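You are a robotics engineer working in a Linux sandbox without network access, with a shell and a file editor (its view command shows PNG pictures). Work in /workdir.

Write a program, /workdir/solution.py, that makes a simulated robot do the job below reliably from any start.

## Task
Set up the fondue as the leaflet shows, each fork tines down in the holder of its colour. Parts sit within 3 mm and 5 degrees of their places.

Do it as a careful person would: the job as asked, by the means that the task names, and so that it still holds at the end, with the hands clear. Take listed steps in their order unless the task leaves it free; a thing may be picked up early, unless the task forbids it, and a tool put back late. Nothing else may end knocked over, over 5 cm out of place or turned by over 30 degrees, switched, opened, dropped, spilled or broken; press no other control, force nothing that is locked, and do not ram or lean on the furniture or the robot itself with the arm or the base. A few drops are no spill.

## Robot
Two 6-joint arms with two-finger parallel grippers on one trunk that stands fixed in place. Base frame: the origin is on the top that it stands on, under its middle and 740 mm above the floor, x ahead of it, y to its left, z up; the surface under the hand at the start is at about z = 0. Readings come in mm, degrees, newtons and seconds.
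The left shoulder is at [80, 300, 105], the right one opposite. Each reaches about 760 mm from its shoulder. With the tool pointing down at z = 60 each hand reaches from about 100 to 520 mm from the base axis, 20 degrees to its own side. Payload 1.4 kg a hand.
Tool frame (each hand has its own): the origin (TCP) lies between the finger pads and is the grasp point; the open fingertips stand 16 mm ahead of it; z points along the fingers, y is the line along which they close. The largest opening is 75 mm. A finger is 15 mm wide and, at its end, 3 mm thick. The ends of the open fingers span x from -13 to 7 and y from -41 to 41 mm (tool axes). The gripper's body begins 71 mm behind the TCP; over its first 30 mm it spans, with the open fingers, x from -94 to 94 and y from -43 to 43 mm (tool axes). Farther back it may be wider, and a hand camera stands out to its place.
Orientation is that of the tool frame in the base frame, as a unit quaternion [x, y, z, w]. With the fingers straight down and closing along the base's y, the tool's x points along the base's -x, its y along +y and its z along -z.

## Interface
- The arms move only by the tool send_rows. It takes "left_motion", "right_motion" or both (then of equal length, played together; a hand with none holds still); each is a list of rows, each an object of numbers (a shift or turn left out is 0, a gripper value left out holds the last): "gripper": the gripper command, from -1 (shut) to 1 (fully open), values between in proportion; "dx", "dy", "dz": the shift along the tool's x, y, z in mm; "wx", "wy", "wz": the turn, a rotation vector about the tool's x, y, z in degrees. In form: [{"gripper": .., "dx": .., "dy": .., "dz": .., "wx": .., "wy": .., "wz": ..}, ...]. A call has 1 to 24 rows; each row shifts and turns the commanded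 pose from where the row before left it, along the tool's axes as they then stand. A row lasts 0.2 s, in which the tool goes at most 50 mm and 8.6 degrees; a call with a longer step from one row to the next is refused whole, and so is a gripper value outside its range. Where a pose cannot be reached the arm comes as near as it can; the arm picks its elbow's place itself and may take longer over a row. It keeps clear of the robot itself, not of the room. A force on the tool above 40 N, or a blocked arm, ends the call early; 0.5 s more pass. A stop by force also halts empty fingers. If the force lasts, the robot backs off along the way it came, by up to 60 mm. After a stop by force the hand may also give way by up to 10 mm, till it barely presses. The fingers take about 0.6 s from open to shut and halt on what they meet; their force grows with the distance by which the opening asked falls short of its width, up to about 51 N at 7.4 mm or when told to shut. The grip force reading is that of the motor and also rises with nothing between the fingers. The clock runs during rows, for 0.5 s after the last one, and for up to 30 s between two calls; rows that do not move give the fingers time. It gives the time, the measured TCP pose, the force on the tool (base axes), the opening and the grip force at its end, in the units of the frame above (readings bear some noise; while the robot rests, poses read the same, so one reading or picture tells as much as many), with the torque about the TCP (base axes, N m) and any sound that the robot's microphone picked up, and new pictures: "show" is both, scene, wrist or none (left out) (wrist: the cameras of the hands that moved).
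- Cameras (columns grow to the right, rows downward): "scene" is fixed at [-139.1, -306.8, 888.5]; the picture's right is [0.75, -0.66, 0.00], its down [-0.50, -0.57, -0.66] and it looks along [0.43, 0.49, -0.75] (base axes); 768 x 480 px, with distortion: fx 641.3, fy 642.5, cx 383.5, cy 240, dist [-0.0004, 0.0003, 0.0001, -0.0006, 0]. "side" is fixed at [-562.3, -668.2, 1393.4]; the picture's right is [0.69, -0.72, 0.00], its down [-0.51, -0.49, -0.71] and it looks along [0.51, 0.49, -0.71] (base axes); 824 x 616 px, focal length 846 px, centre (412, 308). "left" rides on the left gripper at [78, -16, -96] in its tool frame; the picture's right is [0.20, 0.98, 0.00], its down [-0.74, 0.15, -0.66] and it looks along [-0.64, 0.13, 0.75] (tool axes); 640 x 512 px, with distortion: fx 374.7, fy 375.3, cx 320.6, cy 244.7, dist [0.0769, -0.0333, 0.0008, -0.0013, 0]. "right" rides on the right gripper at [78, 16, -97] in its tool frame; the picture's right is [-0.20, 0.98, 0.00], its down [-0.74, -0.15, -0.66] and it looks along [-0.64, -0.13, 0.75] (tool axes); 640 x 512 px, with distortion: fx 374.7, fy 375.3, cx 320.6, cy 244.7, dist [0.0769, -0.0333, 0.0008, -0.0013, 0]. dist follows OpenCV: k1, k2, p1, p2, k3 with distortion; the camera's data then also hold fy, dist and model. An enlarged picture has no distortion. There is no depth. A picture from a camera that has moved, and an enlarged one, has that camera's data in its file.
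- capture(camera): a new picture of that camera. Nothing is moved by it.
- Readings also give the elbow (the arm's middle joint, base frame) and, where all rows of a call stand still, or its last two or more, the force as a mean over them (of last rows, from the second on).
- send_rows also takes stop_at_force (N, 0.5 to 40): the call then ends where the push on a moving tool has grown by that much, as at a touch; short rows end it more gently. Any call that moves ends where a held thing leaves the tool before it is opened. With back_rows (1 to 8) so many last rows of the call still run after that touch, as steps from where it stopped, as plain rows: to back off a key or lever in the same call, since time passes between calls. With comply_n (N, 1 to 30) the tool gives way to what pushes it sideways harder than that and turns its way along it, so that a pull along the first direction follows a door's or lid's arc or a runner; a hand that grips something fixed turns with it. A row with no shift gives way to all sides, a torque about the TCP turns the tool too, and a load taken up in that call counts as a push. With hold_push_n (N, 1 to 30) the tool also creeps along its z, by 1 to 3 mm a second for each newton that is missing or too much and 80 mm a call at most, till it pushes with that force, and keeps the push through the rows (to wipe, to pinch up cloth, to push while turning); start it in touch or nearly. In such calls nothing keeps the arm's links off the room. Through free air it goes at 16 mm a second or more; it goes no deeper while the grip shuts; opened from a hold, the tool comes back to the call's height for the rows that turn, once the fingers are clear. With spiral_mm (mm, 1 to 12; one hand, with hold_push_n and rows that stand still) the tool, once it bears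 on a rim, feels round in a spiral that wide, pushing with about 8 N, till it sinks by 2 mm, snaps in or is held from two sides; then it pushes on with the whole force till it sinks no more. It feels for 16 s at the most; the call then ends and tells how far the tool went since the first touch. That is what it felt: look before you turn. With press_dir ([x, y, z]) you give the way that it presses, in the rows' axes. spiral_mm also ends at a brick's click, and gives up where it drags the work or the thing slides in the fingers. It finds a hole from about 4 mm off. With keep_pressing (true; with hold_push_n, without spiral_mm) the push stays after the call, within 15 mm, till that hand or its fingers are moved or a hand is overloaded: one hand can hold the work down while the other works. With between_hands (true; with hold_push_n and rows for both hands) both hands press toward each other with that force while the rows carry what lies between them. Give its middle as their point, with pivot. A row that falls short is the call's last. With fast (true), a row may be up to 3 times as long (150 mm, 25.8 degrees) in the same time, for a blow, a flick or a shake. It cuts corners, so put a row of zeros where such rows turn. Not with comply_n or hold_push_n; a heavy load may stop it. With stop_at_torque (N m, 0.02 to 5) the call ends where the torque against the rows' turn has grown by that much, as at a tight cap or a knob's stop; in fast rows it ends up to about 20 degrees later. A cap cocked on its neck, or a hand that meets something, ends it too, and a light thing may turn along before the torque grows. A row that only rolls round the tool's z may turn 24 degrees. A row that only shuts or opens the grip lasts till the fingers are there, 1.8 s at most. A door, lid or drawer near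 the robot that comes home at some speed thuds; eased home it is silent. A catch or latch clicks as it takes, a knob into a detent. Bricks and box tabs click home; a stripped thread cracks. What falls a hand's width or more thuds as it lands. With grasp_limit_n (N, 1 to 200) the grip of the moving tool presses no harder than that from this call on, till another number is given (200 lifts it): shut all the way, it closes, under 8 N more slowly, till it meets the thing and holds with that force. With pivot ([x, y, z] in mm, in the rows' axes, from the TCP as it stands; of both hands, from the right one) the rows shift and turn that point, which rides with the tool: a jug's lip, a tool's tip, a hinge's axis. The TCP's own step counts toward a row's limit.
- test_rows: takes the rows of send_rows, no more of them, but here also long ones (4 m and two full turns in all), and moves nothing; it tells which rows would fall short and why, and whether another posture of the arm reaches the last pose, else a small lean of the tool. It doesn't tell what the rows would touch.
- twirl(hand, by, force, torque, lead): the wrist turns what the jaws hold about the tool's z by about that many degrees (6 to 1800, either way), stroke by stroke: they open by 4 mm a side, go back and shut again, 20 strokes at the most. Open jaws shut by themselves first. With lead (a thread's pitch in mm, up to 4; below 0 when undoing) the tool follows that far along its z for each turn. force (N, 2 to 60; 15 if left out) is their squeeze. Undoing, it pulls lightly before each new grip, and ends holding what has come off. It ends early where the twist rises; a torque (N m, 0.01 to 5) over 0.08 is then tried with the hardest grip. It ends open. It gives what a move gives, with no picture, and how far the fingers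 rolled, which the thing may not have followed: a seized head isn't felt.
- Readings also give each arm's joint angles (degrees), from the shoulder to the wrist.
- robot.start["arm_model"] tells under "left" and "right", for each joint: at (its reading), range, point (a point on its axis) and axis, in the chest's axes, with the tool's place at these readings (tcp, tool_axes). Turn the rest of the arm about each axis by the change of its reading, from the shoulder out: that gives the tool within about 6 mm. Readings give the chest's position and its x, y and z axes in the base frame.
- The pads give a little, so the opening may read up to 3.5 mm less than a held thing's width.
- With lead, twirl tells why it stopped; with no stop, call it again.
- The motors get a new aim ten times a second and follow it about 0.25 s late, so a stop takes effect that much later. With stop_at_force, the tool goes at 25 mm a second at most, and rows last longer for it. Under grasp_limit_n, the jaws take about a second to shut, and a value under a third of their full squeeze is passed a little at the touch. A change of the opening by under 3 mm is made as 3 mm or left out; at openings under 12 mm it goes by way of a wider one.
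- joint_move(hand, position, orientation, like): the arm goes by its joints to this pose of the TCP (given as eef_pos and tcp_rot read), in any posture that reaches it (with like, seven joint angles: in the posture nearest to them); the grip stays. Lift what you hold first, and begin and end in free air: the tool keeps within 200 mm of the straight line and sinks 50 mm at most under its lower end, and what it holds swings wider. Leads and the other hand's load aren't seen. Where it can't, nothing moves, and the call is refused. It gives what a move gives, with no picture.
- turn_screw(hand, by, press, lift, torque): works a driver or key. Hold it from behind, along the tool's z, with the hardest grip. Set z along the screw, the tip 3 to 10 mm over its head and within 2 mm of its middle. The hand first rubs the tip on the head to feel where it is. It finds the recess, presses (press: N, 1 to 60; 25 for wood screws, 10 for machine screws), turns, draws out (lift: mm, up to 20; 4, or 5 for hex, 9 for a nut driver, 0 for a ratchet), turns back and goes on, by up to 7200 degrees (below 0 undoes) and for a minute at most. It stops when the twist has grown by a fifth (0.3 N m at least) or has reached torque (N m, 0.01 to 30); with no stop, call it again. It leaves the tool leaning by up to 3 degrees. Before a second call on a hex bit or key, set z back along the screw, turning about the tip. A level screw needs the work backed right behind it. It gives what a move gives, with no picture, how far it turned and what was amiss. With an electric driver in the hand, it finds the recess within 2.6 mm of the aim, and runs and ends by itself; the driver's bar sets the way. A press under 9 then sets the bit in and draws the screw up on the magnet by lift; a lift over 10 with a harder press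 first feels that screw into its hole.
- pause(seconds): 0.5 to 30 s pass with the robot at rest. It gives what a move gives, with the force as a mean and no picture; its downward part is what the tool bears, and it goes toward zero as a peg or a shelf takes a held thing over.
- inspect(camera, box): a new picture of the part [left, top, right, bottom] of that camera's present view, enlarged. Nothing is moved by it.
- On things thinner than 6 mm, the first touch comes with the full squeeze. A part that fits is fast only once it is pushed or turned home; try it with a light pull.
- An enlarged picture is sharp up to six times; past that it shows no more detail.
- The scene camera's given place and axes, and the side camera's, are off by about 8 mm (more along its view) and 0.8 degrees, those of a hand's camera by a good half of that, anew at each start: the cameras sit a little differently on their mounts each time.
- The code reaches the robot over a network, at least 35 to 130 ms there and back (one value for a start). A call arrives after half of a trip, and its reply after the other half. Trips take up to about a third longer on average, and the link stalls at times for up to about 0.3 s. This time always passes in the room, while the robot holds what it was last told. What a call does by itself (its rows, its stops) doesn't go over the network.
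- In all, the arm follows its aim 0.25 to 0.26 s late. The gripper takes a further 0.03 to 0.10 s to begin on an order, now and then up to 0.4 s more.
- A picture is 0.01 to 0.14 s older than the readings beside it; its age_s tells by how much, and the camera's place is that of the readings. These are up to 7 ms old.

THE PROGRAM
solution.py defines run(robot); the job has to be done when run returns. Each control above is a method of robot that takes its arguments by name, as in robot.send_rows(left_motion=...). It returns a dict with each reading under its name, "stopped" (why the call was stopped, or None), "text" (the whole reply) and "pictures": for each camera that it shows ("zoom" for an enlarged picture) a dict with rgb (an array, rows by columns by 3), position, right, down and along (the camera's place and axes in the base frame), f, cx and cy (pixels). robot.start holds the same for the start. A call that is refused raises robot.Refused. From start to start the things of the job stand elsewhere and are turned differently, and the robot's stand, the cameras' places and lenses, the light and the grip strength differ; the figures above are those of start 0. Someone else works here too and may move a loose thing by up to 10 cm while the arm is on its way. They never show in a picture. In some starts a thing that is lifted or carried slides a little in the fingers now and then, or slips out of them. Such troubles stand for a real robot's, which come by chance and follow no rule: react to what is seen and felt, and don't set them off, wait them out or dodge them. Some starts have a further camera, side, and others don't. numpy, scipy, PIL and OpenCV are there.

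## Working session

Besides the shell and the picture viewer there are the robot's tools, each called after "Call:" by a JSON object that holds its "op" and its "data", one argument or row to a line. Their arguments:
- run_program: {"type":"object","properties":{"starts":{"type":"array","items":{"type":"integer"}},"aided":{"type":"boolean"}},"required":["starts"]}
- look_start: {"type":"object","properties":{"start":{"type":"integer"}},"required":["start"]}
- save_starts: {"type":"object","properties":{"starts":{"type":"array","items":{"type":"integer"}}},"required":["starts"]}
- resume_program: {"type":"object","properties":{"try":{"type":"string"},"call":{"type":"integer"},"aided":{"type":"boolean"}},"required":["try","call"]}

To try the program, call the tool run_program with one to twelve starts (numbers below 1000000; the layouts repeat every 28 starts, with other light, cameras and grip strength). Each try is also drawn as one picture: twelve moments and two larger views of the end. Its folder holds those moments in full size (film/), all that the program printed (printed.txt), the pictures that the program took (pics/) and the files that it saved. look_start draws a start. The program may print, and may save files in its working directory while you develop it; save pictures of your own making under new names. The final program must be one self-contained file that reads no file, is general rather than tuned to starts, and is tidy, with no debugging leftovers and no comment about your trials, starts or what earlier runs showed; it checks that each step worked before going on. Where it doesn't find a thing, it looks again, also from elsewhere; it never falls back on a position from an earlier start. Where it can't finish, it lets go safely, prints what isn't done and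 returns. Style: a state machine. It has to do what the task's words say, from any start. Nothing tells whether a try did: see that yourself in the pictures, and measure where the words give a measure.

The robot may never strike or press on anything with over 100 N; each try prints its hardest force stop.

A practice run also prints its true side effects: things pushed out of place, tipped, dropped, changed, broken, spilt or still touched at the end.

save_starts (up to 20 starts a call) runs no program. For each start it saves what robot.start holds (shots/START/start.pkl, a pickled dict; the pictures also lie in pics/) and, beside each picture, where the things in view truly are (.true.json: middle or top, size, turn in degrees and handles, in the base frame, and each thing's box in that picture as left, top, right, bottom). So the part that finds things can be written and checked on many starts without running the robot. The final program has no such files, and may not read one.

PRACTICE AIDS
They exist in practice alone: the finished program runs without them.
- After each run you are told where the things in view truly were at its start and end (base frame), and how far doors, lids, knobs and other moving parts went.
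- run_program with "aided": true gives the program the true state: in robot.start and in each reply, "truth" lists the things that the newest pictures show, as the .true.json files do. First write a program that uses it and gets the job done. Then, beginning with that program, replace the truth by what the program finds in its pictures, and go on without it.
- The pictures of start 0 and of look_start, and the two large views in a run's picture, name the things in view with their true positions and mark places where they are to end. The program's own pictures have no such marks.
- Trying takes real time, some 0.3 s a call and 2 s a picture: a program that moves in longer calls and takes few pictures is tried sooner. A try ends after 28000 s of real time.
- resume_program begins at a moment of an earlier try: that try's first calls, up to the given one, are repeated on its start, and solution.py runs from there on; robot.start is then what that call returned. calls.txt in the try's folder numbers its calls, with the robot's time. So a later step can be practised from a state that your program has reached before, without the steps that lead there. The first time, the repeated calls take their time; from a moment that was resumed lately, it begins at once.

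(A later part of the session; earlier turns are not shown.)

```bash
cd /workdir/dev; cat src/f_arm.py src/g_things.py
```

```text
# ---------------------------------------------------------------- the arms

UPPER_ARM, FOREARM, FOREARM_BEND, WRIST_LINK, HAND_LENGTH, HAND_OFFSET = 264.0, 245.0, 60.0, 74.0, 166.6, 44.0
LOWEST, HIGHEST = np.array([-140, -88, 29, -88, -88, -118]), np.array([140, 118, 175, 88, 88, 118])
JOINT_AXES = (2, 1, 1, 1, 0, 2)
LINK_WEIGHTS = ((0, (0, 0, 0)), (14, (0, 0, 132)), (10, (-55, 0, 122)), (4.7, (0, 0, 50)), (4, (0, 0, 40)), (8, (4, 0, 72)))
FULL_GAP = 75.0


def link_poses(q):
    """Poses of the six links and of the tool against the arm's foot."""
    q, T, poses = np.asarray(q), np.eye(4), []
    steps = (0, 0, 0), (20, 0, 0), (0, 0, UPPER_ARM), (-FOREARM_BEND, 0, FOREARM), (0, 0, WRIST_LINK), (0, 0, 0)
    for i, (step, axis) in enumerate(zip(steps, JOINT_AXES)):
        T = T @ at(*step) @ about(axis, q[..., i])
        poses.append(T)
    return [*poses, T @ at(HAND_OFFSET, 0, HAND_LENGTH)]


def joint_angles(T):
    """The joint angles for tool poses against the arm's foot; the elbow's is 0 where they are out of reach."""
    wrist = (T @ at(-HAND_OFFSET, 0, -HAND_LENGTH))[..., :3, 3]
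    swing = bearing(wrist)
    R = rz(-swing) @ T
    yaw = -np.arcsin(np.clip(R[..., 1, 2], -1, 1)) / RAD
    pitch = wrap(np.arctan2(R[..., 0, 2], R[..., 2, 2]) / RAD - 150) + 150
    roll = bearing((rx(-yaw) @ ry(-pitch) @ R)[..., 0])
    out = norm(wrist[..., :2]) - 20 - WRIST_LINK * np.sin(pitch * RAD)
    up = wrist[..., 2] - WRIST_LINK * np.cos(pitch * RAD)
    forearm = np.hypot(FOREARM, FOREARM_BEND)
    fold = (out ** 2 + up ** 2 - UPPER_ARM ** 2 - forearm ** 2) / (2 * UPPER_ARM * forearm)
    bend = np.arccos(np.clip(fold, -1, 1))
    shoulder = (np.arctan2(out, up) - np.arctan2(forearm * np.sin(bend), UPPER_ARM + forearm * np.cos(bend))) / RAD
    elbow = (bend + np.arctan2(FOREARM_BEND, FOREARM)) / RAD * (np.abs(fold) < 0.98)
    return np.stack([swing, shoulder, elbow, pitch - shoulder - elbow, yaw, roll], -1)


class Tool(Frame):
    """Where a hand truly is. Each joint differs from its reading by an offset, a bend under load, backlash and play."""

    OFFSET, BEND, LASH, PLAY, LOAD = (slice(i, min(i + 6, 25)) for i in range(0, 25, 6))
    PLAY_SIGMAS = np.array([0.06, 0.05, 0.05, 0.08, 0.08, 0.08])
    SIGMAS = np.r_[1.2, 1.2, 1.5, 2.2, 2.2, 2.2, 0, 0.04, 0.05, 0.25, 0.6, 0, [0.04] * 6, PLAY_SIGMAS, 0]

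    def __init__(self, foot, read):
        super().__init__(parent=foot)
        self.values = np.zeros(25)
        self.values[self.BEND], self.values[self.LASH] = (0, 0.03, 0.04, 0.4, 1.2, 0), (-0.11, -0.01, 0, -0.02, -0.07, -0.03)
        self.read, self.heading, self.load_place = read, np.zeros(6), np.zeros(3)
        self.correct(0)

    def torques(self, q):
        """Gravity's torques on the joints (N m): from the arm itself, and from each newton of a load."""
        poses = link_poses(q)
        origins, axes = (np.array([T[:3, k] for T, k in zip(poses, columns)]) for columns in ([3] * 6, JOINT_AXES))
        places = np.array([carry(T, place) for T, (_, place) in zip(poses, LINK_WEIGHTS)] + [carry(poses[6], self.load_place)])
        each = (np.cross(places[:, None] - origins, -UP) * axes).sum(2) / 1000
        return np.array([weight for weight, _ in LINK_WEIGHTS]) @ np.tril(each[:6]), each[6]

    def errors(self, q):
        own, load = self.torques(q)
        v = self.values
        return v[self.OFFSET] + v[self.BEND] * (own + v[self.LOAD] * load) + v[self.LASH] * self.heading + v[self.PLAY]

    def correct(self, step):
        self.values += step
        self.q = self.read + self.errors(self.read)
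        self.poses = link_poses(self.q)
        self.T = self.poses[6]

    def slopes(self):
        J = np.array([np.r_[np.cross(T[:3, k], self.T[:3, 3] - T[:3, 3]) * RAD, T[:3, k]] for T, k in zip(self.poses, JOINT_AXES)]).T
        own, load = self.torques(self.read)
        return np.c_[J, J * (own + self.values[self.LOAD] * load), J * self.heading, J, J @ (self.values[self.BEND] * load)]

    def follow(self, read, belief):
        moved, self.read = read - self.read, read
        self.heading = np.clip(self.heading + moved / 0.1, -1, 1)
        keep = np.exp(-np.sqrt(norm(moved) / 10))
        self.values[self.PLAY] *= keep
        belief.loosen(self.slots[self.PLAY], self.PLAY_SIGMAS * np.sqrt(1 - keep ** 2), keep)
        self.correct(0)

    def bear(self, weight, place, belief):
        self.values[self.LOAD], self.load_place = weight, place
        belief.loosen(self.slots[self.LOAD], [weight / 2], 0)
        self.correct(0)


def row(step):
    return dict(zip(("dx", "dy", "dz", "wx", "wy", "wz"), np.r_[step[:3, 3], turn_of(step[:3, :3])].tolist()))


class Stopped(Exception):
    """A move has ended short of its goal."""


class Arm:
    GIVE = np.array([0, 0.28, 0.28, 7, 7, 7])           # degrees by which the motors give way for each N m of a load
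    STICK = np.array([0.5, 0.5, 0.7, 1.1, 1.1, 1.1])    # degrees by which friction may hold the joints off their command
    MOST_TRIM = np.array([10, 10, 10, 3, 3, 3])
    MOST_LAG = 40                                       # mm by which the tool may stay behind its command

    def __init__(self, robot, belief, name, team):
        self.robot, self.belief, self.name, self.team = robot, belief, name, team
        self.side = 1 if name == "left" else -1
        self.drawn_foot = at(60, 300 * self.side, 104.8)
        self.foot = belief.add(Frame(self.drawn_foot), (2, 2, 4, 0.7, 0.9, 0.2))
        self.command = self.read_pose(robot.start)
        self.tool = belief.add(Tool(self.foot, joint_angles(inv(self.drawn_foot) @ self.command)), Tool.SIGMAS)
        self.lens = robot.start["pictures"][name]
        self.camera = belief.add(Frame(inv(self.command) @ camera_pose(self.lens), self.tool), (4, 3, 5.5, 0.35, 0.35, 0.35))
        self.body = PALM, camera_housing(self.side)
        self.body_skin = np.vstack([shape.skin(3, 0.2) for shape in self.body])
        self.held, self.grip, self.weight, self.trim = None, None, 0.0, np.zeros(6)
        self.stirred = self.dazzled = False
        self.note(robot.start)

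    def read_pose(self, reply):
        return pose(Rotation.from_quat(reply[self.name + "_tcp_rot"]).as_matrix(), reply[self.name + "_eef_pos"])

    def note(self, reply):
        self.tool.follow(joint_angles(inv(self.drawn_foot) @ self.read_pose(reply)), self.belief)
        self.gap = reply[self.name + "_finger_gap"]

    def calm(self):
        """Lets the arms come to rest."""
        if any(arm.stirred for arm in self.team):
            reply = self.robot.pause(seconds=0.5)
            for arm in self.team:
                arm.note(reply)
                arm.stirred = False

    def picture(self, part=None):
        if part:
            return self.robot.inspect(camera=self.name, box=part)["pictures"]["zoom"]
        return self.robot.capture(camera=self.name)["pictures"][self.name]

    def distrust(self, share):
        """Opens the calibration to correction again, by a share of the first doubt about it."""
        self.belief.loosen(self.tool.slots[Tool.OFFSET], share * Tool.SIGMAS[Tool.OFFSET])

    def parts(self, q=None, gap=None):
        """The fingers, the hand's body and the links, as they stand now or at other joint angles."""
        poses = self.tool.poses if q is None else link_poses(q)
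        return [Frame(poses[6], self.foot, fingers(round(gap or self.gap, 1)), 1.0),
                *[Frame(poses[6], self.foot, shape, 2.0) for shape in self.body],
                *[Frame(T, self.foot, shape, berth=20) for T, shape in zip(poses, LINKS)]]

    def angles(self, poses):
        return joint_angles(inv(self.foot.world) @ poses)

    def leeway(self, q):
        """Degrees to the nearest joint limit."""
        read = q - self.tool.errors(self.tool.read)
        return np.minimum(read - LOWEST, HIGHEST - read).min(-1)

    def bear(self, thing):
        """Reckons from now on with the weight of this thing in the hand, or with none."""
        self.weight = thing.weight if thing else 0.0
        self.tool.bear(self.weight, carry(thing.T, thing.shape.middle) if thing else np.zeros(3), self.belief)

    def sag(self, read):
        return self.GIVE * self.weight * self.tool.torques(read)[1]

    def commanded(self):
        return joint_angles(inv(self.drawn_foot) @ self.command)

    def rebase(self):
        """The robot may shift its command unasked; in free air it can't lie far from where the arm has come to rest."""
        lag = self.tool.read - self.sag(self.tool.read) - self.commanded()
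        self.command = self.drawn_foot @ link_poses(self.commanded() + lag - lag.clip(-self.STICK, self.STICK))[6]

    def send(self, path, gap=None, **options):
        """Moves through these true joint angles, one row each."""
        if self.leeway(np.array(path)).min() < -10:
            raise Stopped(f"the way leaves the {self.name} arm's reach")
        reads = [q - self.tool.errors(q - self.tool.errors(q)) for q in path]
        self.play(self.drawn_foot @ link_poses([read - self.sag(read) for read in reads])[6], gap, **options)

    def play(self, commands, gap=None, **options):
        grip = {} if gap is None else {"gripper": float(np.clip(2 * gap / FULL_GAP - 1, -1, 1))}
        for first in range(0, len(commands), 24):
            batch = commands[first:first + 24]
            rows = [row(inv(a) @ b) | grip for a, b in chain([self.command, *batch])]
            reply = self.robot.send_rows(**{self.name + "_motion": rows}, **options)
            self.command, self.stirred = batch[-1], True
            for arm in self.team:
                arm.note(reply)
            if reply["stopped"]:
                self.command, self.trim = self.read_pose(reply), np.zeros(6)
                raise Stopped(reply["stopped"])
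            if norm(link_poses(self.aimed())[6][:3, 3] - self.tool.T[:3, 3]) > self.MOST_LAG:
                self.rebase()
                raise Stopped(f"the {self.name} arm does not follow")

    def rest(self, rows, gap=None):
        self.play([self.command] * rows, gap)

    def aimed(self):
        """The true joint angles that the present command asks for."""
        read = self.commanded() + self.sag(self.commanded())
        return read + self.tool.errors(read)

    def swing(self, stops, speed=1.0, gap=None, **options):
        """Moves the joints evenly to each of these true angles in turn, easing in and out."""
        path, start = [], self.aimed()
        for stop in stops:
            for count in itertools.count(1):
                shares = np.arange(count + 1) / count
                leg = start + np.outer(0.3 * shares + 0.35 * (1 - np.cos(np.pi * shares)), stop - start)
                T = link_poses(leg)[6]
                steps = inv(T[:-1]) @ T[1:]
                if norm(steps[:, :3, 3]).max() < 44 * speed and norm(turn_of(steps[:, :3, :3])).max() < 8 * speed:
                    break
            path, start = [*path, *leg[1:]], stop
        self.trim = np.zeros(6)
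        self.send(path, gap, **options)
        self.rebase()

    def slide(self, goal, pace=6.0, **options):
        """Moves the tool straight to a true pose, by so many mm in each row."""
        start = self.foot.world @ link_poses(self.aimed())[6]
        way = change(start, changed(goal, self.trim))
        count = int(max(norm(way[:3]) / pace, norm(way[3:]) / min(pace / 2, 6))) + 1
        self.send(self.angles(np.array([changed(start, way * (i + 1) / count) for i in range(count)])), **options)

    def draw_off(self, shift):
        """Moves the tool straight into free air."""
        self.slide(at(*shift) @ self.tool.world)
        self.rebase()

    def approach(self, goal, point, gains=0.7, **options):
        """Slides to a true pose, trims the next command by what a point that rides with the tool falls short, and gives that."""
        self.slide(goal, **options)
        error = change(self.tool.world @ at(*point), goal @ at(*point))
        step = lever(-goal[:3, :3] @ point) @ (error * gains * (1, 1, 1, 0.7, 0.7, 0.7))
        self.trim = np.clip(self.trim + step, -self.MOST_TRIM, self.MOST_TRIM)
        return error

    def bring(self, goal, gains=0.7, **options):
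        """Approaches the pose in which the held thing is at a goal."""
        return self.approach(goal @ inv(self.held.T), self.held.T[:3, 3], gains, **options)

    def settle(self, goal, point, within, tries=4, **options):
        """Approaches a pose till the point is within so many mm of its place."""
        for _ in range(tries):
            trim, error = self.trim, self.approach(goal, point, **options)
            if norm(error[:3]) < within and norm(error[3:]) < 0.5 + within:
                self.trim = trim
                break
# ---------------------------------------------------------------- the things, their seats and the ways to hold them

# A grip is the tool's pose in the thing's frame. The fingers come and go along out, and overlap the thing by depth.
Grip = collections.namedtuple("Grip", "pose out depth width opening cost kind")
ROUND = 15          # the steps in which turns about a thing's own axis are tried
TURNS = np.arange(0, 360, ROUND)


def pinch(floor, tilt, contact=0):
    """The tool over a pinch along y: its fingertips reach down to floor and are centred so far above that."""
    return at(-contact * np.tan((21 - tilt) * RAD), 0, floor + 6 * abs(np.sin(tilt * RAD))) @ ry(180 - tilt) @ at(-1, 0, -16)


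def upright_grips(shape, width, opening, floor, contact=0, offset=0, lean=0):
    """Grips from above, across the thing's middle or else on its wall, which lies offset from that and may lean."""
    return [Grip(rz(yaw) @ at(0, side * offset, floor) @ rx(-side * lean) @ pinch(0, tilt, contact), UP,
                 shape.high[2] - floor, width, opening, 0.06 * abs(tilt - 12) * (2 if offset else 1), "top")
            for tilt in range(-10, 51, 10) for side in ((1, -1) if offset else (1,)) for yaw in TURNS]


def fork_grips():
    """Grips across the foot of a lying fork's handle (whose y points up), and along the handle from its end."""
    across = [Grip(up(104) @ rz(spin) @ rx(-90) @ rz(flip) @ pinch(-4.5, tilt), np.array([0, 1, 0]), 11, 12, 28,
                   0.04 * (abs(tilt) + abs(spin)), "offer" if flip * (tilt - 10) < 0 else "across")
              for flip in (90, -90) for tilt in (-15, 0, 15, 30) for spin in (-20, -10, 0, 10, 20)]
    along = [Grip(rz(yaw) @ pinch(122, tilt), UP, 35, 12, 34, 0.3 * (tilt - 12), "take") for tilt in (12, 16, 20, 26) for yaw in TURNS]
    return across + along


class Thing(Frame):
    """A part of the set. It looks the same again after a turn by period about its own axis."""

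    at_rest = on_table = resting = np.eye(4)            # its poses where it is found, on the bare table and in its seat
    sure = 0.6                                          # mm; the doubt that is borne about it against its support
    near = 4.0                                          # mm; how near to its place it has to stand before the fingers open
    allowed = 0.8                                       # the share of the tolerances that it may use up when just seated
    FOUND = np.array([30, 30, 0.3, 0.2, 0.2, 20])       # the doubt about a pose that comes from a search
    FALLEN = np.array([30, 30, 12, 8, 8, 20])

    def __init__(self, name, shape, period, weight=0.0, grips=(), support=None, offset=None, depth=0.0):
        """Its seat lies at offset on its support, and it sinks into that by depth."""
        super().__init__(shape=shape)
        self.name, self.period, self.weight, self.grips = name, period, weight, grips
        self.support, self.offset, self.depth = support, offset, depth
        self.known, self.missing, self.fallen, self.placed = False, True, False, False
        self.origin, self.ferried = None, 0         # where it was last picked up, and how often it was set down on the way
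        self.table_turns = np.arange(0, period, 4) if period > ROUND else np.zeros(1)

    @property
    def place(self):
        """Where it belongs on the slate."""
        return self.support.place + self.offset if self.support else np.zeros(3)

    def correct(self, step):
        if self.period == ROUND:
            axis = self.T[:3, 2]
            step = np.r_[step[:3], step[3:] - axis * (axis @ step[3:])]
        super().correct(step)


class Fork(Thing):
    at_rest = up(17) @ rx(87) @ up(-120)
    on_table = up(6) @ rx(88) @ up(-120)
    resting = at(0, 2, 0) @ rx(-1.5)        # it leans least if its tines stand at the side to which it leans
    sure, allowed = 1.1, 0.94
    SPINE, BERTH = np.outer(np.arange(55, 160, 11), UP), 10     # the axis above a holder, and the mm that hands keep from it
    FOUND = np.array([30, 30, 4, 1.5, 1.5, 20])

    def __init__(self, colour, slate):
        super().__init__(colour + " fork", fork_shape(colour), ROUND, 0.2, fork_grips(), slate, None, HOLDER_TOP - HOLDER_FLOOR)
        self.table_turns = np.arange(0, 360, 4)

    def correct(self, step):
        super().correct(step)
        if self.parent is None:
            self.face(UP)

    def face(self, direction):
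        """Turns the frame about the fork's axis till its y is nearest to a direction in the parent's axes."""
        self.T = self.T @ rz(bearing(direction @ self.T[:3, :3]) - 90)


def fondue_set():
    """The slate, the stack in the leaflet's order, and the forks."""
    slate = Thing("slate", SLATE, 360)
    burner = Thing("burner", BURNER, ROUND, 1.5, upright_grips(BURNER, 56, 75, 9), slate, (SEAT, 0, SLATE_TOP), 6)
    ring = Thing("flame ring", FLAME_RING, 45, 0.5, upright_grips(FLAME_RING, 56, 75, 2.5), burner, (0, 0, 22.9), 8)
    stand = Thing("stand", STAND, 120, 2.8, upright_grips(STAND, 26, 46, 52, 10, 49), slate, (SEAT, 0, SLATE_TOP), 12)
    pot = Thing("pot", POT, 180, 4, upright_grips(POT, 5, 26, 36, 19, 49.9, 6.4), stand, (0, 0, 64), 7)
    guard = Thing("splash guard", GUARD, ROUND, 1.3, upright_grips(GUARD, 68, 75, 17), pot, (0, 0, 49), 7)
    lid = Thing("lid", LID, ROUND, 0.7, upright_grips(LID, 22, 44, 14), guard, (0, 0, 18.7), 6)
    pot.near, pot.allowed, lid.near = 1.1, 0.6, 1.5         # these two have play in their seats
    return slate, [burner, ring, stand, pot, guard, lid], [Fork(colour, slate) for colour in COLOURS]
```

```bash
cd /workdir/dev; cat src/h_room.py
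```

```text
# ---------------------------------------------------------------- the room: clearance, routes and places to look from

class Setback(Exception):
    """A step did not work out."""


def framed(cameras, spots, distance):
    """Which spots lie within distance and well inside the pictures of these hand cameras, clear of shut fingers."""
    local = carry(inv(cameras), spots)
    across, down = (local[..., i] / local[..., 2].clip(1) for i in (0, 1))
    return (np.abs(across) < 0.72) & (down > -0.54) & (down < np.minimum(1.2 * np.abs(across) - 0.22, 0.25)) & (norm(local) < distance)


def shortest_way(lengths, risks, toll, patience):
    """A way from stop 0 to stop 1 with a small sum of lengths and tolls. The more tolls were asked, the more risks are shunned."""
    costs = np.full(lengths.shape, np.nan)
    while True:
        asked = np.isfinite(costs).sum() / 4 + np.isinf(costs).sum() / 2
        hopes = np.where(np.isnan(costs), lengths * (1 + asked * risks) if asked < patience else np.inf, costs)
        totals, before = dijkstra(hopes, indices=1, return_predecessors=True)
        if totals[0] == np.inf:
            return None
        way = [0]
        while way[-1] != 1:
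            way.append(before[way[-1]])
        untried = [leg for leg in chain(way) if np.isnan(costs[leg])]
        if not untried:
            return way
        i, j = max(untried, key=lambda leg: hopes[leg])
        costs[i, j] = costs[j, i] = lengths[i, j] + toll(i, j)


class Room:
    LOW_CLUTTER, HIGH_CLUTTER = 170, 290      # how high things that are not part of the set may stand, near and far
    FLAT_CLUTTER = 13                         # how high the forks' rest is, which may lie wherever the table isn't bare
    SWEEP = np.array([9, 9, 8, 5, 4, 3])      # mm that the hand moves for each degree of each joint, at most
    SCATTER = np.array([12, 10, 15, 15, 15, 25])
    OVERHANG = np.outer((150, 200), UP)       # the part of the upper arm's axis that may lean over something

    def __init__(self, robot):
        self.belief, self.arms = Belief(), []
        self.arms += [Arm(robot, self.belief, name, self.arms) for name in ("left", "right")]
        self.slate, self.stack, self.forks = fondue_set()
        self.things = [self.belief.add(thing, np.ones(6)) for thing in (self.slate, *self.stack, *self.forks)]
        self.mast = Frame(shape=MAST)
        self.bare_votes, self.under = np.zeros(len(TABLE)), np.zeros(len(TABLE), bool)
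        self.openness = np.full(TABLE_SIZE, -60.0)
        self.finger_skin = fingers(0).skin(3, 0.2)
        self.link_skins = [shape.skin(40) for shape in LINKS]
        self.random = np.random.default_rng(0)

    @property
    def bare(self):
        return self.bare_votes > 0

    def other(self, arm):
        return self.arms[arm is self.arms[0]]

    def standing(self, without=()):
        return [thing for thing in self.things if thing.known and thing not in without]

    def obstacles(self, arm):
        return [*self.standing([arm.held]), self.mast, *self.other(arm).parts()]

    def claim(self, things):
        """Maps the ground that is bare or under these things; something unknown may stand on the rest, if that is wide."""
        for thing in things:
            self.under |= KDTree(carry(thing.world, thing.shape.surface)[:, :2]).query(TABLE[:, :2])[0] < 14
        unknown = np.pad(~(self.bare | self.under).reshape(TABLE_SIZE), 3, constant_values=True)
        unknown = ndimage.binary_opening(unknown, np.ones((3, 3)))[3:-3, 3:-3]
        if not unknown.all():
            signed = ndimage.distance_transform_edt(~unknown) - ndimage.distance_transform_edt(unknown)
            self.openness = TABLE_STEP * (signed - np.sign(signed) / 2)

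    @staticmethod
    def mapped(values, points, outside):
        """Reads a map of the table under these points."""
        cells = np.moveaxis((points - TABLE[0])[..., :2] / TABLE_STEP, -1, 0)
        return ndimage.map_coordinates(values.reshape(TABLE_SIZE), cells, float, order=1, cval=outside)

    def room_from_clutter(self, arm, points):
        """Distance of each point from where something unknown may stand."""
        reach = norm(points[..., :2] - arm.foot.world[:2, 3])
        height = np.clip(self.LOW_CLUTTER + 1.4 * (reach - 330), self.LOW_CLUTTER, self.HIGH_CLUTTER)
        return np.maximum(points[..., 2] - height, self.mapped(self.openness, points, -60))

    @staticmethod
    def nearest(points, obstacles):
        """Distance of each point from the nearest of the obstacles."""
        room, flat = np.full(points.shape[:-1], 45.0), points.reshape(-1, 3)
        low, high = flat.min(0), flat.max(0)
        for obstacle in obstacles:
            T, within = obstacle.world, 45 + obstacle.berth
            middle = carry(T, obstacle.shape.middle)
            if norm(middle - middle.clip(low, high)) < obstacle.shape.radius + within:
                room = np.minimum(room, obstacle.shape.distance(carry(inv(T), flat), within).reshape(room.shape) - obstacle.berth)
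        return room

    @staticmethod
    def padding(points):
        """The extra room that points in a tool's frame need, as its turn is never quite right."""
        return 0.07 * (norm(points[..., [0, 2]]) - 25).clip(0, 160)

    def clearance(self, arm, q, gap, obstacles, load=None, floor=0):
        """The room round each point of an arm, its hand and its load at these joint angles: from what is known, and from clutter."""
        poses = [arm.foot.world @ T for T in link_poses(q)]
        points = np.vstack([self.finger_skin + np.outer(np.sign(self.finger_skin[:, 1] + 1e-9), (0, gap / 2, 0)), arm.body_skin])
        pads = self.padding(points)
        if load:
            points, pads = np.vstack([points, carry(load.T, load.shape.surface)]), np.r_[pads, np.zeros(len(load.shape.surface))]
        points = carry(poses[6], points)
        own = np.minimum(*(LINKS[i].distance(carry(inv(poses[i]), points)) for i in (0, 1)))
        floor = np.maximum(floor, np.where(pads > 4, self.FLAT_CLUTTER * self.mapped(~self.bare, points, 1), floor))
        upper_arm, *links = (carry(poses[i], self.link_skins[i]) for i in (1, 2, 3, 4))
        room = np.minimum(np.minimum(points[..., 2] - floor, own), self.nearest(points, obstacles)) - pads
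        ahead = (inv(poses[0]) @ poses[5])[:, 0, 3]     # the robot can't steer its wrist across the shoulder's axis
        room = np.c_[room, self.nearest(np.concatenate([upper_arm, *links], 1), obstacles) - 10, ahead - 40]
        for fork in obstacles:
            if fork in self.forks and fork.parent is self.slate:
                spine = carry(inv(poses[6]) @ fork.world, Fork.SPINE)
                distances = [shape.distance(spine, 65) for shape in (fingers(0), fingers(round(gap)), *arm.body)]
                room = np.c_[room, (np.min(distances, 0) - self.padding(spine)).min(1) - Fork.BERTH]
        return room, self.room_from_clutter(arm, np.concatenate([points, *links, carry(poses[1], self.OVERHANG)], 1))

    def room_to_move(self, arm, q):
        return [room.min(1) for room in self.clearance(arm, q, arm.gap, self.obstacles(arm), arm.held, 15)]

    @staticmethod
    def raised(arm, q, level, pull=0):
        """Joint angles that bring the tool up to a level and so far back, unturned if the arm can do that."""
        T = link_poses(q)[6]
        rise = max(level - T[2, 3], 0)
        straight = joint_angles(at(-pull, 0, rise) @ T)
        return straight if arm.leeway(straight) > 2 else q - (0, rise / norm(T[:2, 3]) / RAD, 0, 0, 0, 0)

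    def likely_stops(self, arm, ends, count):
        """Joint angles at random near the straight way between two ends: with the tool shifted, or with each joint off it."""
        shares, spreads = self.random.uniform(-0.3, 1.3, (count, 1)).clip(0, 1), self.random.uniform(0.1, 2, (count, 1))
        q = ends[0] + shares * (ends[1] - ends[0])
        T = link_poses(q)[6]
        shifts = spreads * self.random.normal((-20, 0, 25), (50, 50, 20), (count, 3))
        shifted = joint_angles(pose(p=T[:, :3, 3] + shifts) @ rz(self.random.normal(0, 12, count)) @ pose(T[:, :3, :3]))
        q = np.vstack([shifted, (q + spreads * self.random.normal((0, -15, 0, 0, 0, 0), self.SCATTER, (count, 6)))[::2]])
        return q[arm.leeway(q) > 2]

    def burden(self, arm, T):
        """How much longer a way counts at these poses of the tool against the foot: a load is best carried low and upright."""
        lean = angle_between((T @ arm.held.T)[..., :3, 2], UP) if arm.held in self.stack else 0
        return 1 + bool(arm.held) * ((T[..., 2, 3] + arm.foot.T[2, 3]) / 170) ** 2 + lean / 15

    def route(self, arm, goal):
        """Joint angles to pass through on the shortest clear way to the goal, found in a map of likely stops."""
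        ends = np.array([arm.aimed(), goal])
        hands, spare = link_poses(ends)[6][:, :3, 3], np.array(self.room_to_move(arm, ends))

        def tolls(q):
            """What it costs to pass at these angles: near its ends a way may be about as tight as they are."""
            away = norm(link_poses(q)[6][:, None, :3, 3] - hands)
            wanted = np.minimum((spare[:, None] - 1.5 + 0.12 * away).min(2), 22)
            lack, exposure = (wanted - self.room_to_move(arm, q)).clip(0)
            return np.where(lack > 0.4 * wanted[0].clip(0), np.inf, 6 * lack + exposure + 0.1 * exposure ** 2)

        def toll(a, b):
            path, total = np.linspace(a, b, int(np.abs(b - a) @ self.SWEEP / 16) + 4)[1:-1], 0
            for part in (path[1::2], path[::2]):
                total += tolls(part).sum() if total < np.inf else 0
            return total

        if arm.leeway(goal) < 0:
            raise Setback(f"the {arm.name} arm can't reach that far")
        if toll(*ends) < 3:
            return [goal]
        highs = np.array([[self.raised(arm, q, max(hand[2] + rise, hands[:, 2].max() + rise - 60), pull) for q, hand in zip(ends, hands)]
                          for rise in (20, 45, 80, 130, 200) for pull in (0, 60, 120, 180)])
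        stops = np.vstack([ends, *highs, highs.mean(1)])
        for count in (160, 400):
            stops = np.vstack([stops, self.likely_stops(arm, ends, count)])
            stops = stops[np.r_[True, True, tolls(stops[2:]) < 3]]
            halfway = link_poses((stops[:, None] + stops) / 2)[6]
            burdens = self.burden(arm, link_poses(stops)[6])
            lengths = norm((stops[:, None] - stops) * self.SWEEP) / 16 * (burdens[:, None] + burdens + 4 * self.burden(arm, halfway)) / 6
            midway = (arm.foot.world @ halfway @ (arm.held.T if arm.held else np.eye(4)))[..., :3, 3]
            risks = 0.9 * np.exp(-midway[..., 2] / 70 - self.room_from_clutter(arm, midway).clip(0, 150) / 60)
            way = shortest_way(lengths + 4, risks, lambda i, j: toll(stops[i], stops[j]), count)
            if way:
                return list(stops[way[1:]])
        raise Setback(f"no clear way for the {arm.name} arm")

    def go(self, arm, goal):
        arm.swing(self.route(arm, goal), 0.5 if arm.held else 0.9)

    def park(self, arm):
        goal = np.array([10 * arm.side, -25, 85, 75, 0, 0])
        if np.abs(arm.aimed() - goal).max() > 5:
            self.go(arm, goal)

    def outlooks(self, arm, aims, distances, slant):
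        """Joint angles and poses at random from which a hand's camera looks at these aims, leaning by up to slant."""
        count, random = len(aims), self.random
        cameras = (pose(p=aims) @ rz(random.uniform(0, 360, count)) @ ry(180 - random.uniform(0, slant, count))
                   @ up(-random.uniform(*distances, count)) @ rz(random.uniform(0, 360, count)) @ rx(-random.uniform(8, 24, count)))
        q = arm.angles(cameras @ inv(arm.camera.T))
        reachable = arm.leeway(q) > 4
        return q[reachable], cameras[reachable]

    @staticmethod
    def effort(arm, q):
        """What counts against a look from these joint angles: the way there, and a camera that shows little."""
        return 0.001 * np.abs(q - arm.tool.q) @ (1, 1, 1, 0.5, 0.5, 0.3) + 0.5 * arm.dazzled

    def roomy(self, arm, q):
        return np.minimum(*self.room_to_move(arm, q)) > 22

    def vantage(self, arm, spots, weights, liking):
        """Joint angles from which the hand's camera sees most of these spots on the table, and how much that is worth."""
        q, cameras = self.outlooks(arm, spots[self.random.choice(len(spots), 6000, p=weights / weights.sum())], (300, 475), 45)
        eyes = cameras[:, :3, 3]
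        worths = framed(cameras, spots, 600) * unit(eyes[:, None] - spots)[..., 2].clip(0) * weights
        factor = liking(eyes) * (1 - self.effort(arm, q))
        order, best, screens = np.argsort(-worths.sum(1) * factor), (None, 0.0), self.obstacles(arm)
        for batch in np.array_split(order, len(order) // 50 + 1):
            if not len(batch) or worths[batch[0]].sum() * factor[batch[0]] <= 1.1 * best[1]:
                break
            for i in batch[self.roomy(arm, q[batch])]:
                worth = worths[i] @ in_sight(spots, eyes[i], screens) * factor[i]
                best = (q[i], worth) if worth > best[1] else best
        return best
```

```bash
cd /workdir/dev; cat src/i_watch.py src/j_plan.py
```

```text
# ---------------------------------------------------------------- keeping the belief up to date with the hands' cameras

class Watch(Room):
    EXPECTED, SOUGHT = 0.62, 0.75               # the share of its edges that a thing has to show, where it is expected and elsewhere
    ABSENT = 0.5                                # the share below which it is not there
    NUDGE = np.array([2.5, 2.5, 1, 1, 1, 2])    # how far a thing may have been pushed and still be followed

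    def __init__(self, robot):
        super().__init__(robot)
        self.holder_votes = np.zeros((len(HOLDERS), len(COLOURS)))

    def surroundings(self, thing):
        """Points on a thing, and where they would be with it in its seat if that is near."""
        foot, points = thing.world[:3, 3], carry(thing.world, thing.shape.surface)
        way = carry(thing.support.world, thing.offset) - foot if thing.offset else np.zeros(3)
        return np.vstack([points, points + way]) if norm(way) < 100 else points

    def view(self, arm, blockers, focus=None):
        """A new picture from a hand's camera, enlarged round a thing if one is given."""
        arm.calm()
        blockers = [part for each in blockers for part in each.parts()]
        part = View(arm.lens, arm.camera, blockers).narrow(self.surroundings(focus)) if focus else None
        return View(arm.picture(part), arm.camera, blockers)

    def sight_fingers(self, arm):
        """Finds how the hand's camera sits against its fingers."""
        for gap in (FULL_GAP, 40, 10):
            arm.rest(3, gap)
            view = self.view(arm, [])
            tips = Frame(parent=arm.tool, shape=fingers(arm.gap))
            fit = Fit(view, tips, [], self.belief.doubt(tips, view), starts=60)
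            if fit.share < self.SOUGHT:
                return False
            self.belief.learn(fit)
        return True

    def look(self, arm, focus=None):
        """Takes in a new picture from a hand's camera; tells of each thing that it should show whether it does."""
        view = self.view(arm, self.arms, focus)
        table = self.table_colour(view)
        things = sorted(self.standing(), key=lambda thing: -len(Trace(view, thing, self.standing()).points))
        present = [thing for thing in things if not thing.missing]
        seen = {thing: self.follow(view, table, thing) for thing in things}
        if lost := [thing for thing in present if thing.missing]:
            arm.distrust(min(0.15 * len(lost) ** 2, 1))
            seen |= {thing: self.follow(view, table, thing) for thing in lost}
        if not focus:
            seen |= {thing: True for thing in self.things if thing.missing and self.find(view, table, thing)}
            arm.dazzled = view.dazzled
        if not (focus or view.dazzled):
            if seen.get(self.slate):
                self.read_holders(view, table)
                for thing in self.standing([self.slate]):
                    thing.missing |= thing.parent is None and self.inside_slate(thing)
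            self.note_bare_table(view)
        return collections.defaultdict(lambda: None, seen)

    def follow(self, view, table, thing):
        """Fits a thing where it is expected, or notes that it is missing there; gives None if the view leaves that open."""
        others, prior = self.standing([thing]), self.belief.doubt(thing, view)
        fit = Fit(view, thing, others, prior)
        loose, vague = thing.parent is None, np.trace(prior[:3, :3]) > 8 ** 2
        if ROUND < thing.period < 360 and fit.count >= 100 and fit.keyed <= 0 and not thing.placed:
            fit = self.respun(view, thing, fit)
        if fit.count >= 50 and fit.share < self.SOUGHT and not vague:
            nudged = Fit(view, thing, others, prior + np.diag(self.NUDGE ** 2))
            if nudged.share > max(self.SOUGHT, fit.share + 0.15):
                fit = nudged
                self.belief.loosen(thing.slots, self.NUDGE)
        if vague:
            seen = fit.count >= 35 and fit.share > self.SOUGHT and (isinstance(thing.parent, Tool) or looks_right(view, table, fit))
        else:
            seen = fit.count >= 20 and fit.share > self.EXPECTED
        if seen:
            self.belief.learn(fit)
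            thing.missing = False
            return True
        absent = fit.share < self.ABSENT or vague and loose and not view.dazzled
        if absent and loose and not thing.missing and fit.count >= 30 and view.shows(thing, others) > 0.7:
            thing.missing = True
        return False if absent and fit.count >= 40 else None

    def respun(self, view, thing, fit):
        """This fit, or a new one once the thing is believed turned about its own axis, if the edges that tell its turn ask for that."""
        prior = self.belief.doubt(thing, view) + np.diag([0, 0, 0, 0, 0, (ROUND / 2) ** 2])
        rival = max((Fit(view, Frame(thing.world @ rz(spin), shape=thing.shape), fit.others, prior) for spin in range(0, thing.period, ROUND)),
                    key=lambda each: each.keyed)
        if rival.share < self.SOUGHT or rival.keyed < 6:
            return fit
        axis = np.r_[0, 0, 0, thing.T[:3, 2]] * ROUND / 2
        thing.T, rival.thing = thing.T @ inv(thing.world) @ rival.thing.T, thing
        self.belief.loosen(thing.slots, np.outer(axis, axis))
        return rival

    def inside_slate(self, thing):
        return not self.slate.missing and self.nearest(carry(thing.world, thing.shape.surface), [self.slate]).min() < -3

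    def find(self, view, table, thing):
        """Searches a whole view for a thing."""
        others = [other for other in self.standing([thing]) if other.parent is not thing and not other.missing]
        fits = []
        falls = [(up(level) @ thing.on_table, thing.FALLEN) for level in (0, SLATE_TOP + 3) if thing.fallen]
        for lying, doubt in [(thing.at_rest, thing.FOUND), *falls]:
            def fitted(T):
                probe = Frame(T, shape=thing.shape)
                return Fit(view, probe, others, self.belief.doubt(probe, view) + np.diag(np.square(doubt)), (4, 4, 6, 4, 4, 6))

            for T in likely_poses(view, table, thing, lying, others):
                fits.append(fitted(T))
                if fits[-1].share > 0.5 and ROUND < thing.period < 180:
                    fits += [fitted(T @ rz(spin)) for spin in range(ROUND, thing.period, ROUND)]
            fits = [fit for fit in fits if fit.proven > self.SOUGHT and (fit.count > 150 or view.shows(fit.placed, others) > 0.8)
                    and looks_right(view, table, fit) and not self.inside_slate(fit.placed)]
            if fits:
                fit = max(fits, key=lambda each: each.gain)
                thing.T, thing.known, thing.missing, fit.thing = fit.thing.T, True, False, thing
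                self.belief.loosen(thing.slots, doubt, 0)
                self.belief.learn(fit)
                return True
        return False

    def read_holders(self, view, table):
        for votes, (x, y) in zip(self.holder_votes, HOLDERS):
            values = view.colours(carry(self.slate.world, circle(8, HOLDER_TOP + 0.5) + (x, y, 0)), self.standing())
            votes += [has_colour(values, table, colour).sum() for colour in COLOURS]
        order = max(itertools.permutations(range(len(HOLDERS))), key=lambda each: self.holder_votes[each, range(len(COLOURS))].sum())
        if (self.holder_votes[order, range(len(COLOURS))] > 0.6 * self.holder_votes.sum(1)[list(order)] + 4).sum() >= len(COLOURS) - 1:
            for fork, holder in zip(self.forks, order):
                fork.offset = (*HOLDERS[holder], HOLDER_FLOOR)

    def table_colour(self, view, sure=False):
        """The table's colour in a view: where it is known to be bare, else beside the things, else (unless sure) anywhere."""
        beside = ndimage.binary_dilation(self.under.reshape(TABLE_SIZE), iterations=2).ravel() & ~self.under
        for spots in (self.bare, beside) if sure else (self.bare, beside, TABLE[:, 0] < 560):
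            values = view.colours(TABLE[spots], self.standing())
            if len(values) >= 20:
                return np.median(values[values.sum(1) >= np.percentile(values.sum(1), 20)], 0)
        return None if sure else np.median(view.levels[3], (0, 1))

    def note_bare_table(self, view):
        self.claim([thing for thing in self.standing() if thing.parent is None])
        table = self.table_colour(view, True)
        shown = np.all([view.sees(TABLE + step, self.standing()) for step in circle(16, 0, 4)], 0)
        shown &= unit(view.world[:3, 3] - TABLE)[:, 2] > 0.6
        if shown.any() and table is not None:
            values = view.sample(view.project(TABLE[shown, None] + np.column_stack(grid(*[np.arange(-10, 11, 2.5)] * 2, [0])))[0], 1)
            bare = ~shown
            bare[shown] = (np.ptp(values.mean(2), axis=1) < 0.08 * table.mean()) & has_colour(values, table, "table").all(1)
            bare = ndimage.binary_opening(bare.reshape(TABLE_SIZE), np.ones((3, 3))).ravel()
            self.bare_votes = np.clip(self.bare_votes + shown * np.where(bare, 1, -0.6), -3, 3)
            self.claim([])

    def look_from(self, arm, q, focus=None):
        self.go(arm, q)
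        if not arm.held and arm.gap > 15:
            arm.rest(3, 10)
        return self.look(arm, focus)

    def explore(self, wanted, most):
        """Looks at the table from one place after another, as long as wanted(spots) gives weights for spots on it."""
        spots = TABLE[(TABLE % (2 * TABLE_STEP) == 0).all(1)]
        fresh, eyes_tried = np.exp(-(norm((spots - (400, 180, 0)) / (290, 480, 1)) ** 4)), []

        def liking(eyes):
            return np.prod([1 - 0.7 * np.exp(-(norm(eyes - eye) / 120) ** 2) for eye in eyes_tried], 0)

        while len(eyes_tried) < most and (weights := fresh * wanted(spots)).any():
            (q, _), arm = max(((self.vantage(arm, spots, weights, liking), arm) for arm in self.arms), key=lambda each: each[0][1])
            if q is None:
                break
            self.park(self.other(arm))
            self.look_from(arm, q)
            eyes_tried.append(arm.camera.world[:3, 3])
            fresh[framed(arm.camera.world, spots, 600)] *= 0.2

    def look_for(self, things):
        """Looks for those of these things that are missing, first near where they were; tells whether all are found."""
        def wanted(spots):
            return sum(0.1 + 10 * np.exp(-(norm(spots - carry(thing.world, thing.shape.middle)) / 130) ** 2) if thing.known else 1
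                       for thing in things if thing.missing)

        self.explore(wanted, 14)
        return not any(thing.missing for thing in things)

    def look_for_room(self):
        """Looks at the unmapped ground that both arms reach."""
        def wanted(spots):
            return (KDTree(TABLE[self.bare | self.under]).query(spots)[0] > 0) * np.exp(-(norm(spots - (330, 0, 0)) / 250) ** 2)

        self.explore(wanted, 3)

    @staticmethod
    def spread(thing, doubt):
        """By how many mm a thing's foot or top may be off, mainly sideways or by its turn, given the doubt about its pose."""
        ends = [np.diag([1, 1, 0.6]) @ lever(UP * height)[:3] for height in (0, thing.shape.high[2])]
        ends += [np.diag([0, 0, 0, 0, 0, 0.6])] * (min(thing.period, thing.support.period) > ROUND)
        return np.sqrt(max(np.linalg.eigvalsh(end @ doubt @ end.T).max() for end in ends))

    def vagueness(self, thing):
        return self.spread(thing, self.belief.doubt(thing, thing.support))

    def vagueness_after(self, arm, camera, thing, blockers):
        """The vagueness that an enlarged picture from this pose of a hand's camera would leave."""
        view = View(arm.lens, Frame(camera), blockers + [Frame(camera @ inv(arm.camera.T), shape=fingers(10))])
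        view.narrow(self.surroundings(thing))
        own, base = np.zeros((6, 6)), np.diag([0.3, 0.3, 0.3, 10, 10, 10])
        for each in {thing, thing.support, self.slate}:
            trace, shift = Trace(view, each, self.standing()), lever(each.world[:3, 3] - thing.world[:3, 3])
            (own if each is thing else base)[:] += (len(trace.points) > 30) * shift.T @ trace.promise() @ shift
        firmness = np.linalg.inv(self.belief.doubt(thing, thing.support) + 1e-6 * np.eye(6))
        return self.spread(thing, np.linalg.inv(firmness + own - own @ np.linalg.solve(own + base, own)))

    def best_outlook(self, arm, thing, eyes_tried):
        """The cost and the joint angles of the most telling look at a thing against its support."""
        q, cameras = self.outlooks(arm, np.tile(self.surroundings(thing).mean(0), (5000, 1)), (200, 600), 78)
        eyes, blockers, options = cameras[:, :3, 3], self.other(arm).parts(), [(np.inf, None)]
        costs = self.effort(arm, q) + norm(eyes - thing.world[:3, 3]) / 2000 + sum(np.exp(-(norm(eyes - eye) / 100) ** 2) for eye in eyes_tried)
        for batch in np.array_split(np.arange(len(q)), len(q) // 40 + 1) if len(q) else ():
            options += [(max(self.vagueness_after(arm, cameras[i], thing, blockers), 0.6 * thing.sure) * (1 + costs[i]), q[i])
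                        for i in batch[self.roomy(arm, q[batch])]]
            if len(options) > 60:
                break
        return min(options, key=lambda option: option[0])

    def study(self, thing, arms, sure):
        """Looks at a thing from the most telling places till its pose is that sure; gives the arm that saw it last, if any."""
        witness, eyes_tried = None, []
        while arms and len(eyes_tried) < 3 and self.vagueness(thing) > sure:
            (_, q), arm = min(((self.best_outlook(arm, thing, eyes_tried), arm) for arm in arms), key=lambda each: each[0][0])
            if q is None:
                break
            seen = self.look_from(arm, q, thing)[thing]
            if seen is False:
                self.belief.loosen(thing.slots, self.NUDGE)
            witness = arm if seen else None
            eyes_tried.append(arm.camera.world[:3, 3])
        return witness
# ---------------------------------------------------------------- choosing arms, grips, and places to pass things on

HOVER = 22          # how far clear of a thing the fingers stop for a first look, and a part over its seat
DETOUR = 12         # what a hand-over costs against other ways
FERRY = 36          # what it costs to set a thing down on the way


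def withdrawn(grip, distance):
    """The tool's pose in the thing's frame, so far back from a grip."""
    return at(*grip.out * distance) @ grip.pose


def ends(grips):
    """The tool's poses in the thing's frame at these grips, and where the way to them begins."""
    return np.array([[withdrawn(grip, share * (grip.depth + HOVER)) for grip in grips] for share in (0, 1)])


class Planner(Watch):
    def seat(self, thing):
        """A thing's pose on its support."""
        return pose(self.slate.world[:3, :3], carry(thing.support.world, thing.offset))

    def target(self, thing):
        """Where to put a thing: as near to its place on the slate as to that on its support."""
        return (self.seat(thing) + self.slate.world @ at(*thing.place)) / 2

    @staticmethod
    def strain(arm, poses):
        """How near an arm comes to its limits in going through the poses along the first axis."""
        leeway = arm.leeway(arm.angles(poses)).min(0)
        return np.where(leeway > (0.5 if arm.held else 3.5), 40 / leeway.clip(1), np.inf)

    def awkwardness(self, arm, poses, gap, obstacles):
        """The strain of these poses and how little room they leave; plans keep a margin that the grip, once taken, may use up."""
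        costs = self.strain(arm, poses).ravel()
        for stage in poses.reshape(len(poses), -1, 4, 4):
            left = np.flatnonzero(np.isfinite(costs))
            for batch in np.array_split(left, len(left) // 300 + 1) if len(left) else ():
                room, from_clutter = self.clearance(arm, arm.angles(stage[batch]), gap, obstacles, floor=-1.5)
                least = room.min(1).clip(-5)
                costs[batch] += np.where(least > (-2 if arm.held else 0.3), 5 * np.exp(-least / 1.5), np.inf)
                costs[batch] += 0.25 * np.exp(-room.clip(0) / 6).sum(1) + 0.02 * (20 - from_clutter).clip(0, 60).sum(1)
        return costs.reshape(poses.shape[1:-2])

    def fixed(self, without):
        return [*self.standing([without]), self.mast]

    def pick_costs(self, arm, thing, T, grips):
        obstacles = [*self.fixed(thing), Frame(T, shape=thing.shape)]
        return self.awkwardness(arm, T @ ends(grips), max(grip.opening for grip in grips), obstacles) + [grip.cost for grip in grips]

    def put_costs(self, arm, thing, goals, grips, depth):
        """The cost of bringing a thing down to each goal (rows) with each grip (columns), and of leaving it there."""
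        held, left = goals[:, None] @ ends(grips)[:, None]
        gap = min(grips[0].width + 12, FULL_GAP)
        return self.awkwardness(arm, np.array([held, left, up(depth + HOVER) @ held]), gap, self.fixed(thing))

    def seat_costs(self, arm, thing, grips):
        return self.put_costs(arm, thing, self.seat(thing) @ rz(np.arange(0, 360, thing.period)), grips, thing.depth)

    def best_taking(self, arm, thing):
        """The cost and the grip with which an arm would best take a fork from the other, to seat it."""
        grips = [grip for grip in thing.grips if grip.kind == "take"][::len(TURNS)]
        if not grips:
            return np.inf, None
        costs = self.seat_costs(arm, thing, grips).min(0) + [grip.cost for grip in grips]
        return DETOUR + costs.min(), grips[costs.argmin()]

    def finish_costs(self, arm, thing):
        """For each of a thing's grips, the cost of seating it once this arm holds it so."""
        passed_on = np.where([grip.kind == "offer" for grip in thing.grips], self.best_taking(self.other(arm), thing)[0], np.inf)
        return np.minimum(self.seat_costs(arm, thing, thing.grips).min(0), passed_on)

    def best_pick(self, thing, due, whim):
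        """The arm and the grip (give or take a whim) to pick a thing up with: to seat it if it is due, else to set it down."""
        picks = np.array([self.pick_costs(arm, thing, thing.world, thing.grips) for arm in self.arms])
        if not np.isfinite(picks).any():
            thing.missing = thing.parent is None
            raise Setback(f"no hand can get at the {thing.name}")
        finishes = np.array([self.finish_costs(arm, thing) if due and np.isfinite(costs).any() else costs + np.inf
                             for arm, costs in zip(self.arms, picks)])
        for attempt in range(5):
            costs = picks + finishes.clip(None, FERRY * (1 + (attempt + thing.ferried) ** 3)) + self.random.uniform(0, whim + 4 * attempt, picks.shape)
            i, k = np.unravel_index(costs.argmin(), costs.shape)
            if finishes[i, k] < np.inf or self.best_spot(self.arms[i], thing, thing.grips[k]) is not None:
                return self.arms[i], thing.grips[k]
            if attempt == 1:
                self.look_for_room()
        raise Setback(f"no free spot for the {thing.name}")

    @staticmethod
    def present_grip(arm):
        return arm.grip._replace(pose=inv(arm.held.T))

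    def best_seating(self, arm, whim):
        """The turn (give or take a whim) with which an arm best seats what it holds, or None if it can't."""
        costs = self.seat_costs(arm, arm.held, [self.present_grip(arm)])[:, 0]
        costs += self.random.uniform(0, whim, len(costs))
        return rz(costs.argmin() * arm.held.period) if np.isfinite(costs).any() else None

    def free_spots(self, thing):
        """Poses in which a thing would lie on bare table, and how much room each leaves round it."""
        bare = self.bare | (self.nearest(TABLE + (0, 0, 5), [Frame(thing.origin, shape=thing.shape)]) < 1)
        bare &= self.nearest(TABLE + (0, 0, 5), self.fixed(thing)) > 10
        poses = (pose(p=TABLE[bare])[:, None] @ rz(TURNS) @ thing.on_table).reshape(-1, 4, 4)
        outlines = carry(poses, thing.shape.surface[::5]) * (1, 1, 0)
        return poses, KDTree(TABLE[~bare]).query(outlines)[0].min(1)

    def best_spot(self, arm, thing, grip, passing_on=True):
        """Where an arm should set down a thing that it holds so, for one of the arms to seat it from there; or None."""
        poses, room = self.free_spots(thing)
        costs = self.strain(arm, poses @ ends([grip])) + np.where(room > 22, 250 / room.clip(22, 70), np.inf)
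        chosen = self.random.permutation(np.flatnonzero(np.isfinite(costs)))[:300]
        poses, costs, takers = poses[chosen], costs[chosen], []
        for taker in self.arms if passing_on else ():
            finishes = self.finish_costs(taker, thing)
            if np.isfinite(finishes).any():
                takers.append((taker, [each for each, cost in zip(thing.grips, finishes) if cost < np.inf], finishes[finishes < np.inf]))
        hopes = costs + np.min([(self.strain(taker, poses[:, None] @ ends(grips)[:, None]) + finishes).min(1)
                                for taker, grips, finishes in takers] or [0 * costs], 0)
        options = []
        for i in np.argsort(hopes)[:np.isfinite(hopes).sum()]:
            cost = costs[i] + self.put_costs(arm, thing, poses[i:i + 1], [grip], 0)[0, 0]
            if np.isfinite(cost) and takers:
                cost += min((self.pick_costs(taker, thing, poses[i], grips) + finishes).min() for taker, grips, finishes in takers)
            options += [(cost, i)] * bool(np.isfinite(cost))
            if len(options) == 10:
                break
        return poses[min(options)[1]] if options else None

    def best_meeting(self, giver, grip):
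        """Joint angles at which one arm offers its fork, and the turn about it with which the other takes this grip."""
        taker, fork, count = self.other(giver), giver.held, 4000
        places = self.random.uniform((200, -120, 140), (460, 160, 340), (count, 3))
        forks = pose(Rotation.from_quat(self.random.normal(size=(count, 4))).as_matrix(), places) @ up(-grip.pose[2, 3])
        gives = forks @ ends([self.present_grip(giver)])
        costs = self.strain(giver, gives) + 0.01 * places[:, 2]
        forks, gives, costs = forks[costs < np.inf], gives[:, costs < np.inf], costs[costs < np.inf]
        takes = forks[:, None] @ rz(TURNS) @ ends([grip])[:, None]
        hopes, options = costs[:, None] + self.strain(taker, takes), []
        for i in np.argsort(hopes.min(1))[:np.isfinite(hopes.min(1)).sum()]:
            q = giver.angles(gives[0, i])
            if min(room.min() for room in self.clearance(giver, q[None], giver.gap, self.fixed(fork), fork)) > 30:
                totals = costs[i] + self.awkwardness(taker, takes[:, i], grip.opening, [*self.fixed(fork), *giver.parts(q)])
                k = totals.argmin()
                if totals[k] < np.inf:
                    leaving = self.awkwardness(giver, gives[:, i:i + 1], giver.grip.opening, taker.parts(taker.angles(takes[0, i, k]), 12))
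                    options += [(totals[k] + leaving[0], i, k)] * bool(leaving[0] < np.inf)
            if len(options) == 25:
                break
        if not options:
            raise Setback(f"the hands can't meet with the {fork.name}")
        _, i, k = min(options)
        return giver.angles(gives[0, i]), grip._replace(pose=rz(TURNS[k]) @ grip.pose)
```

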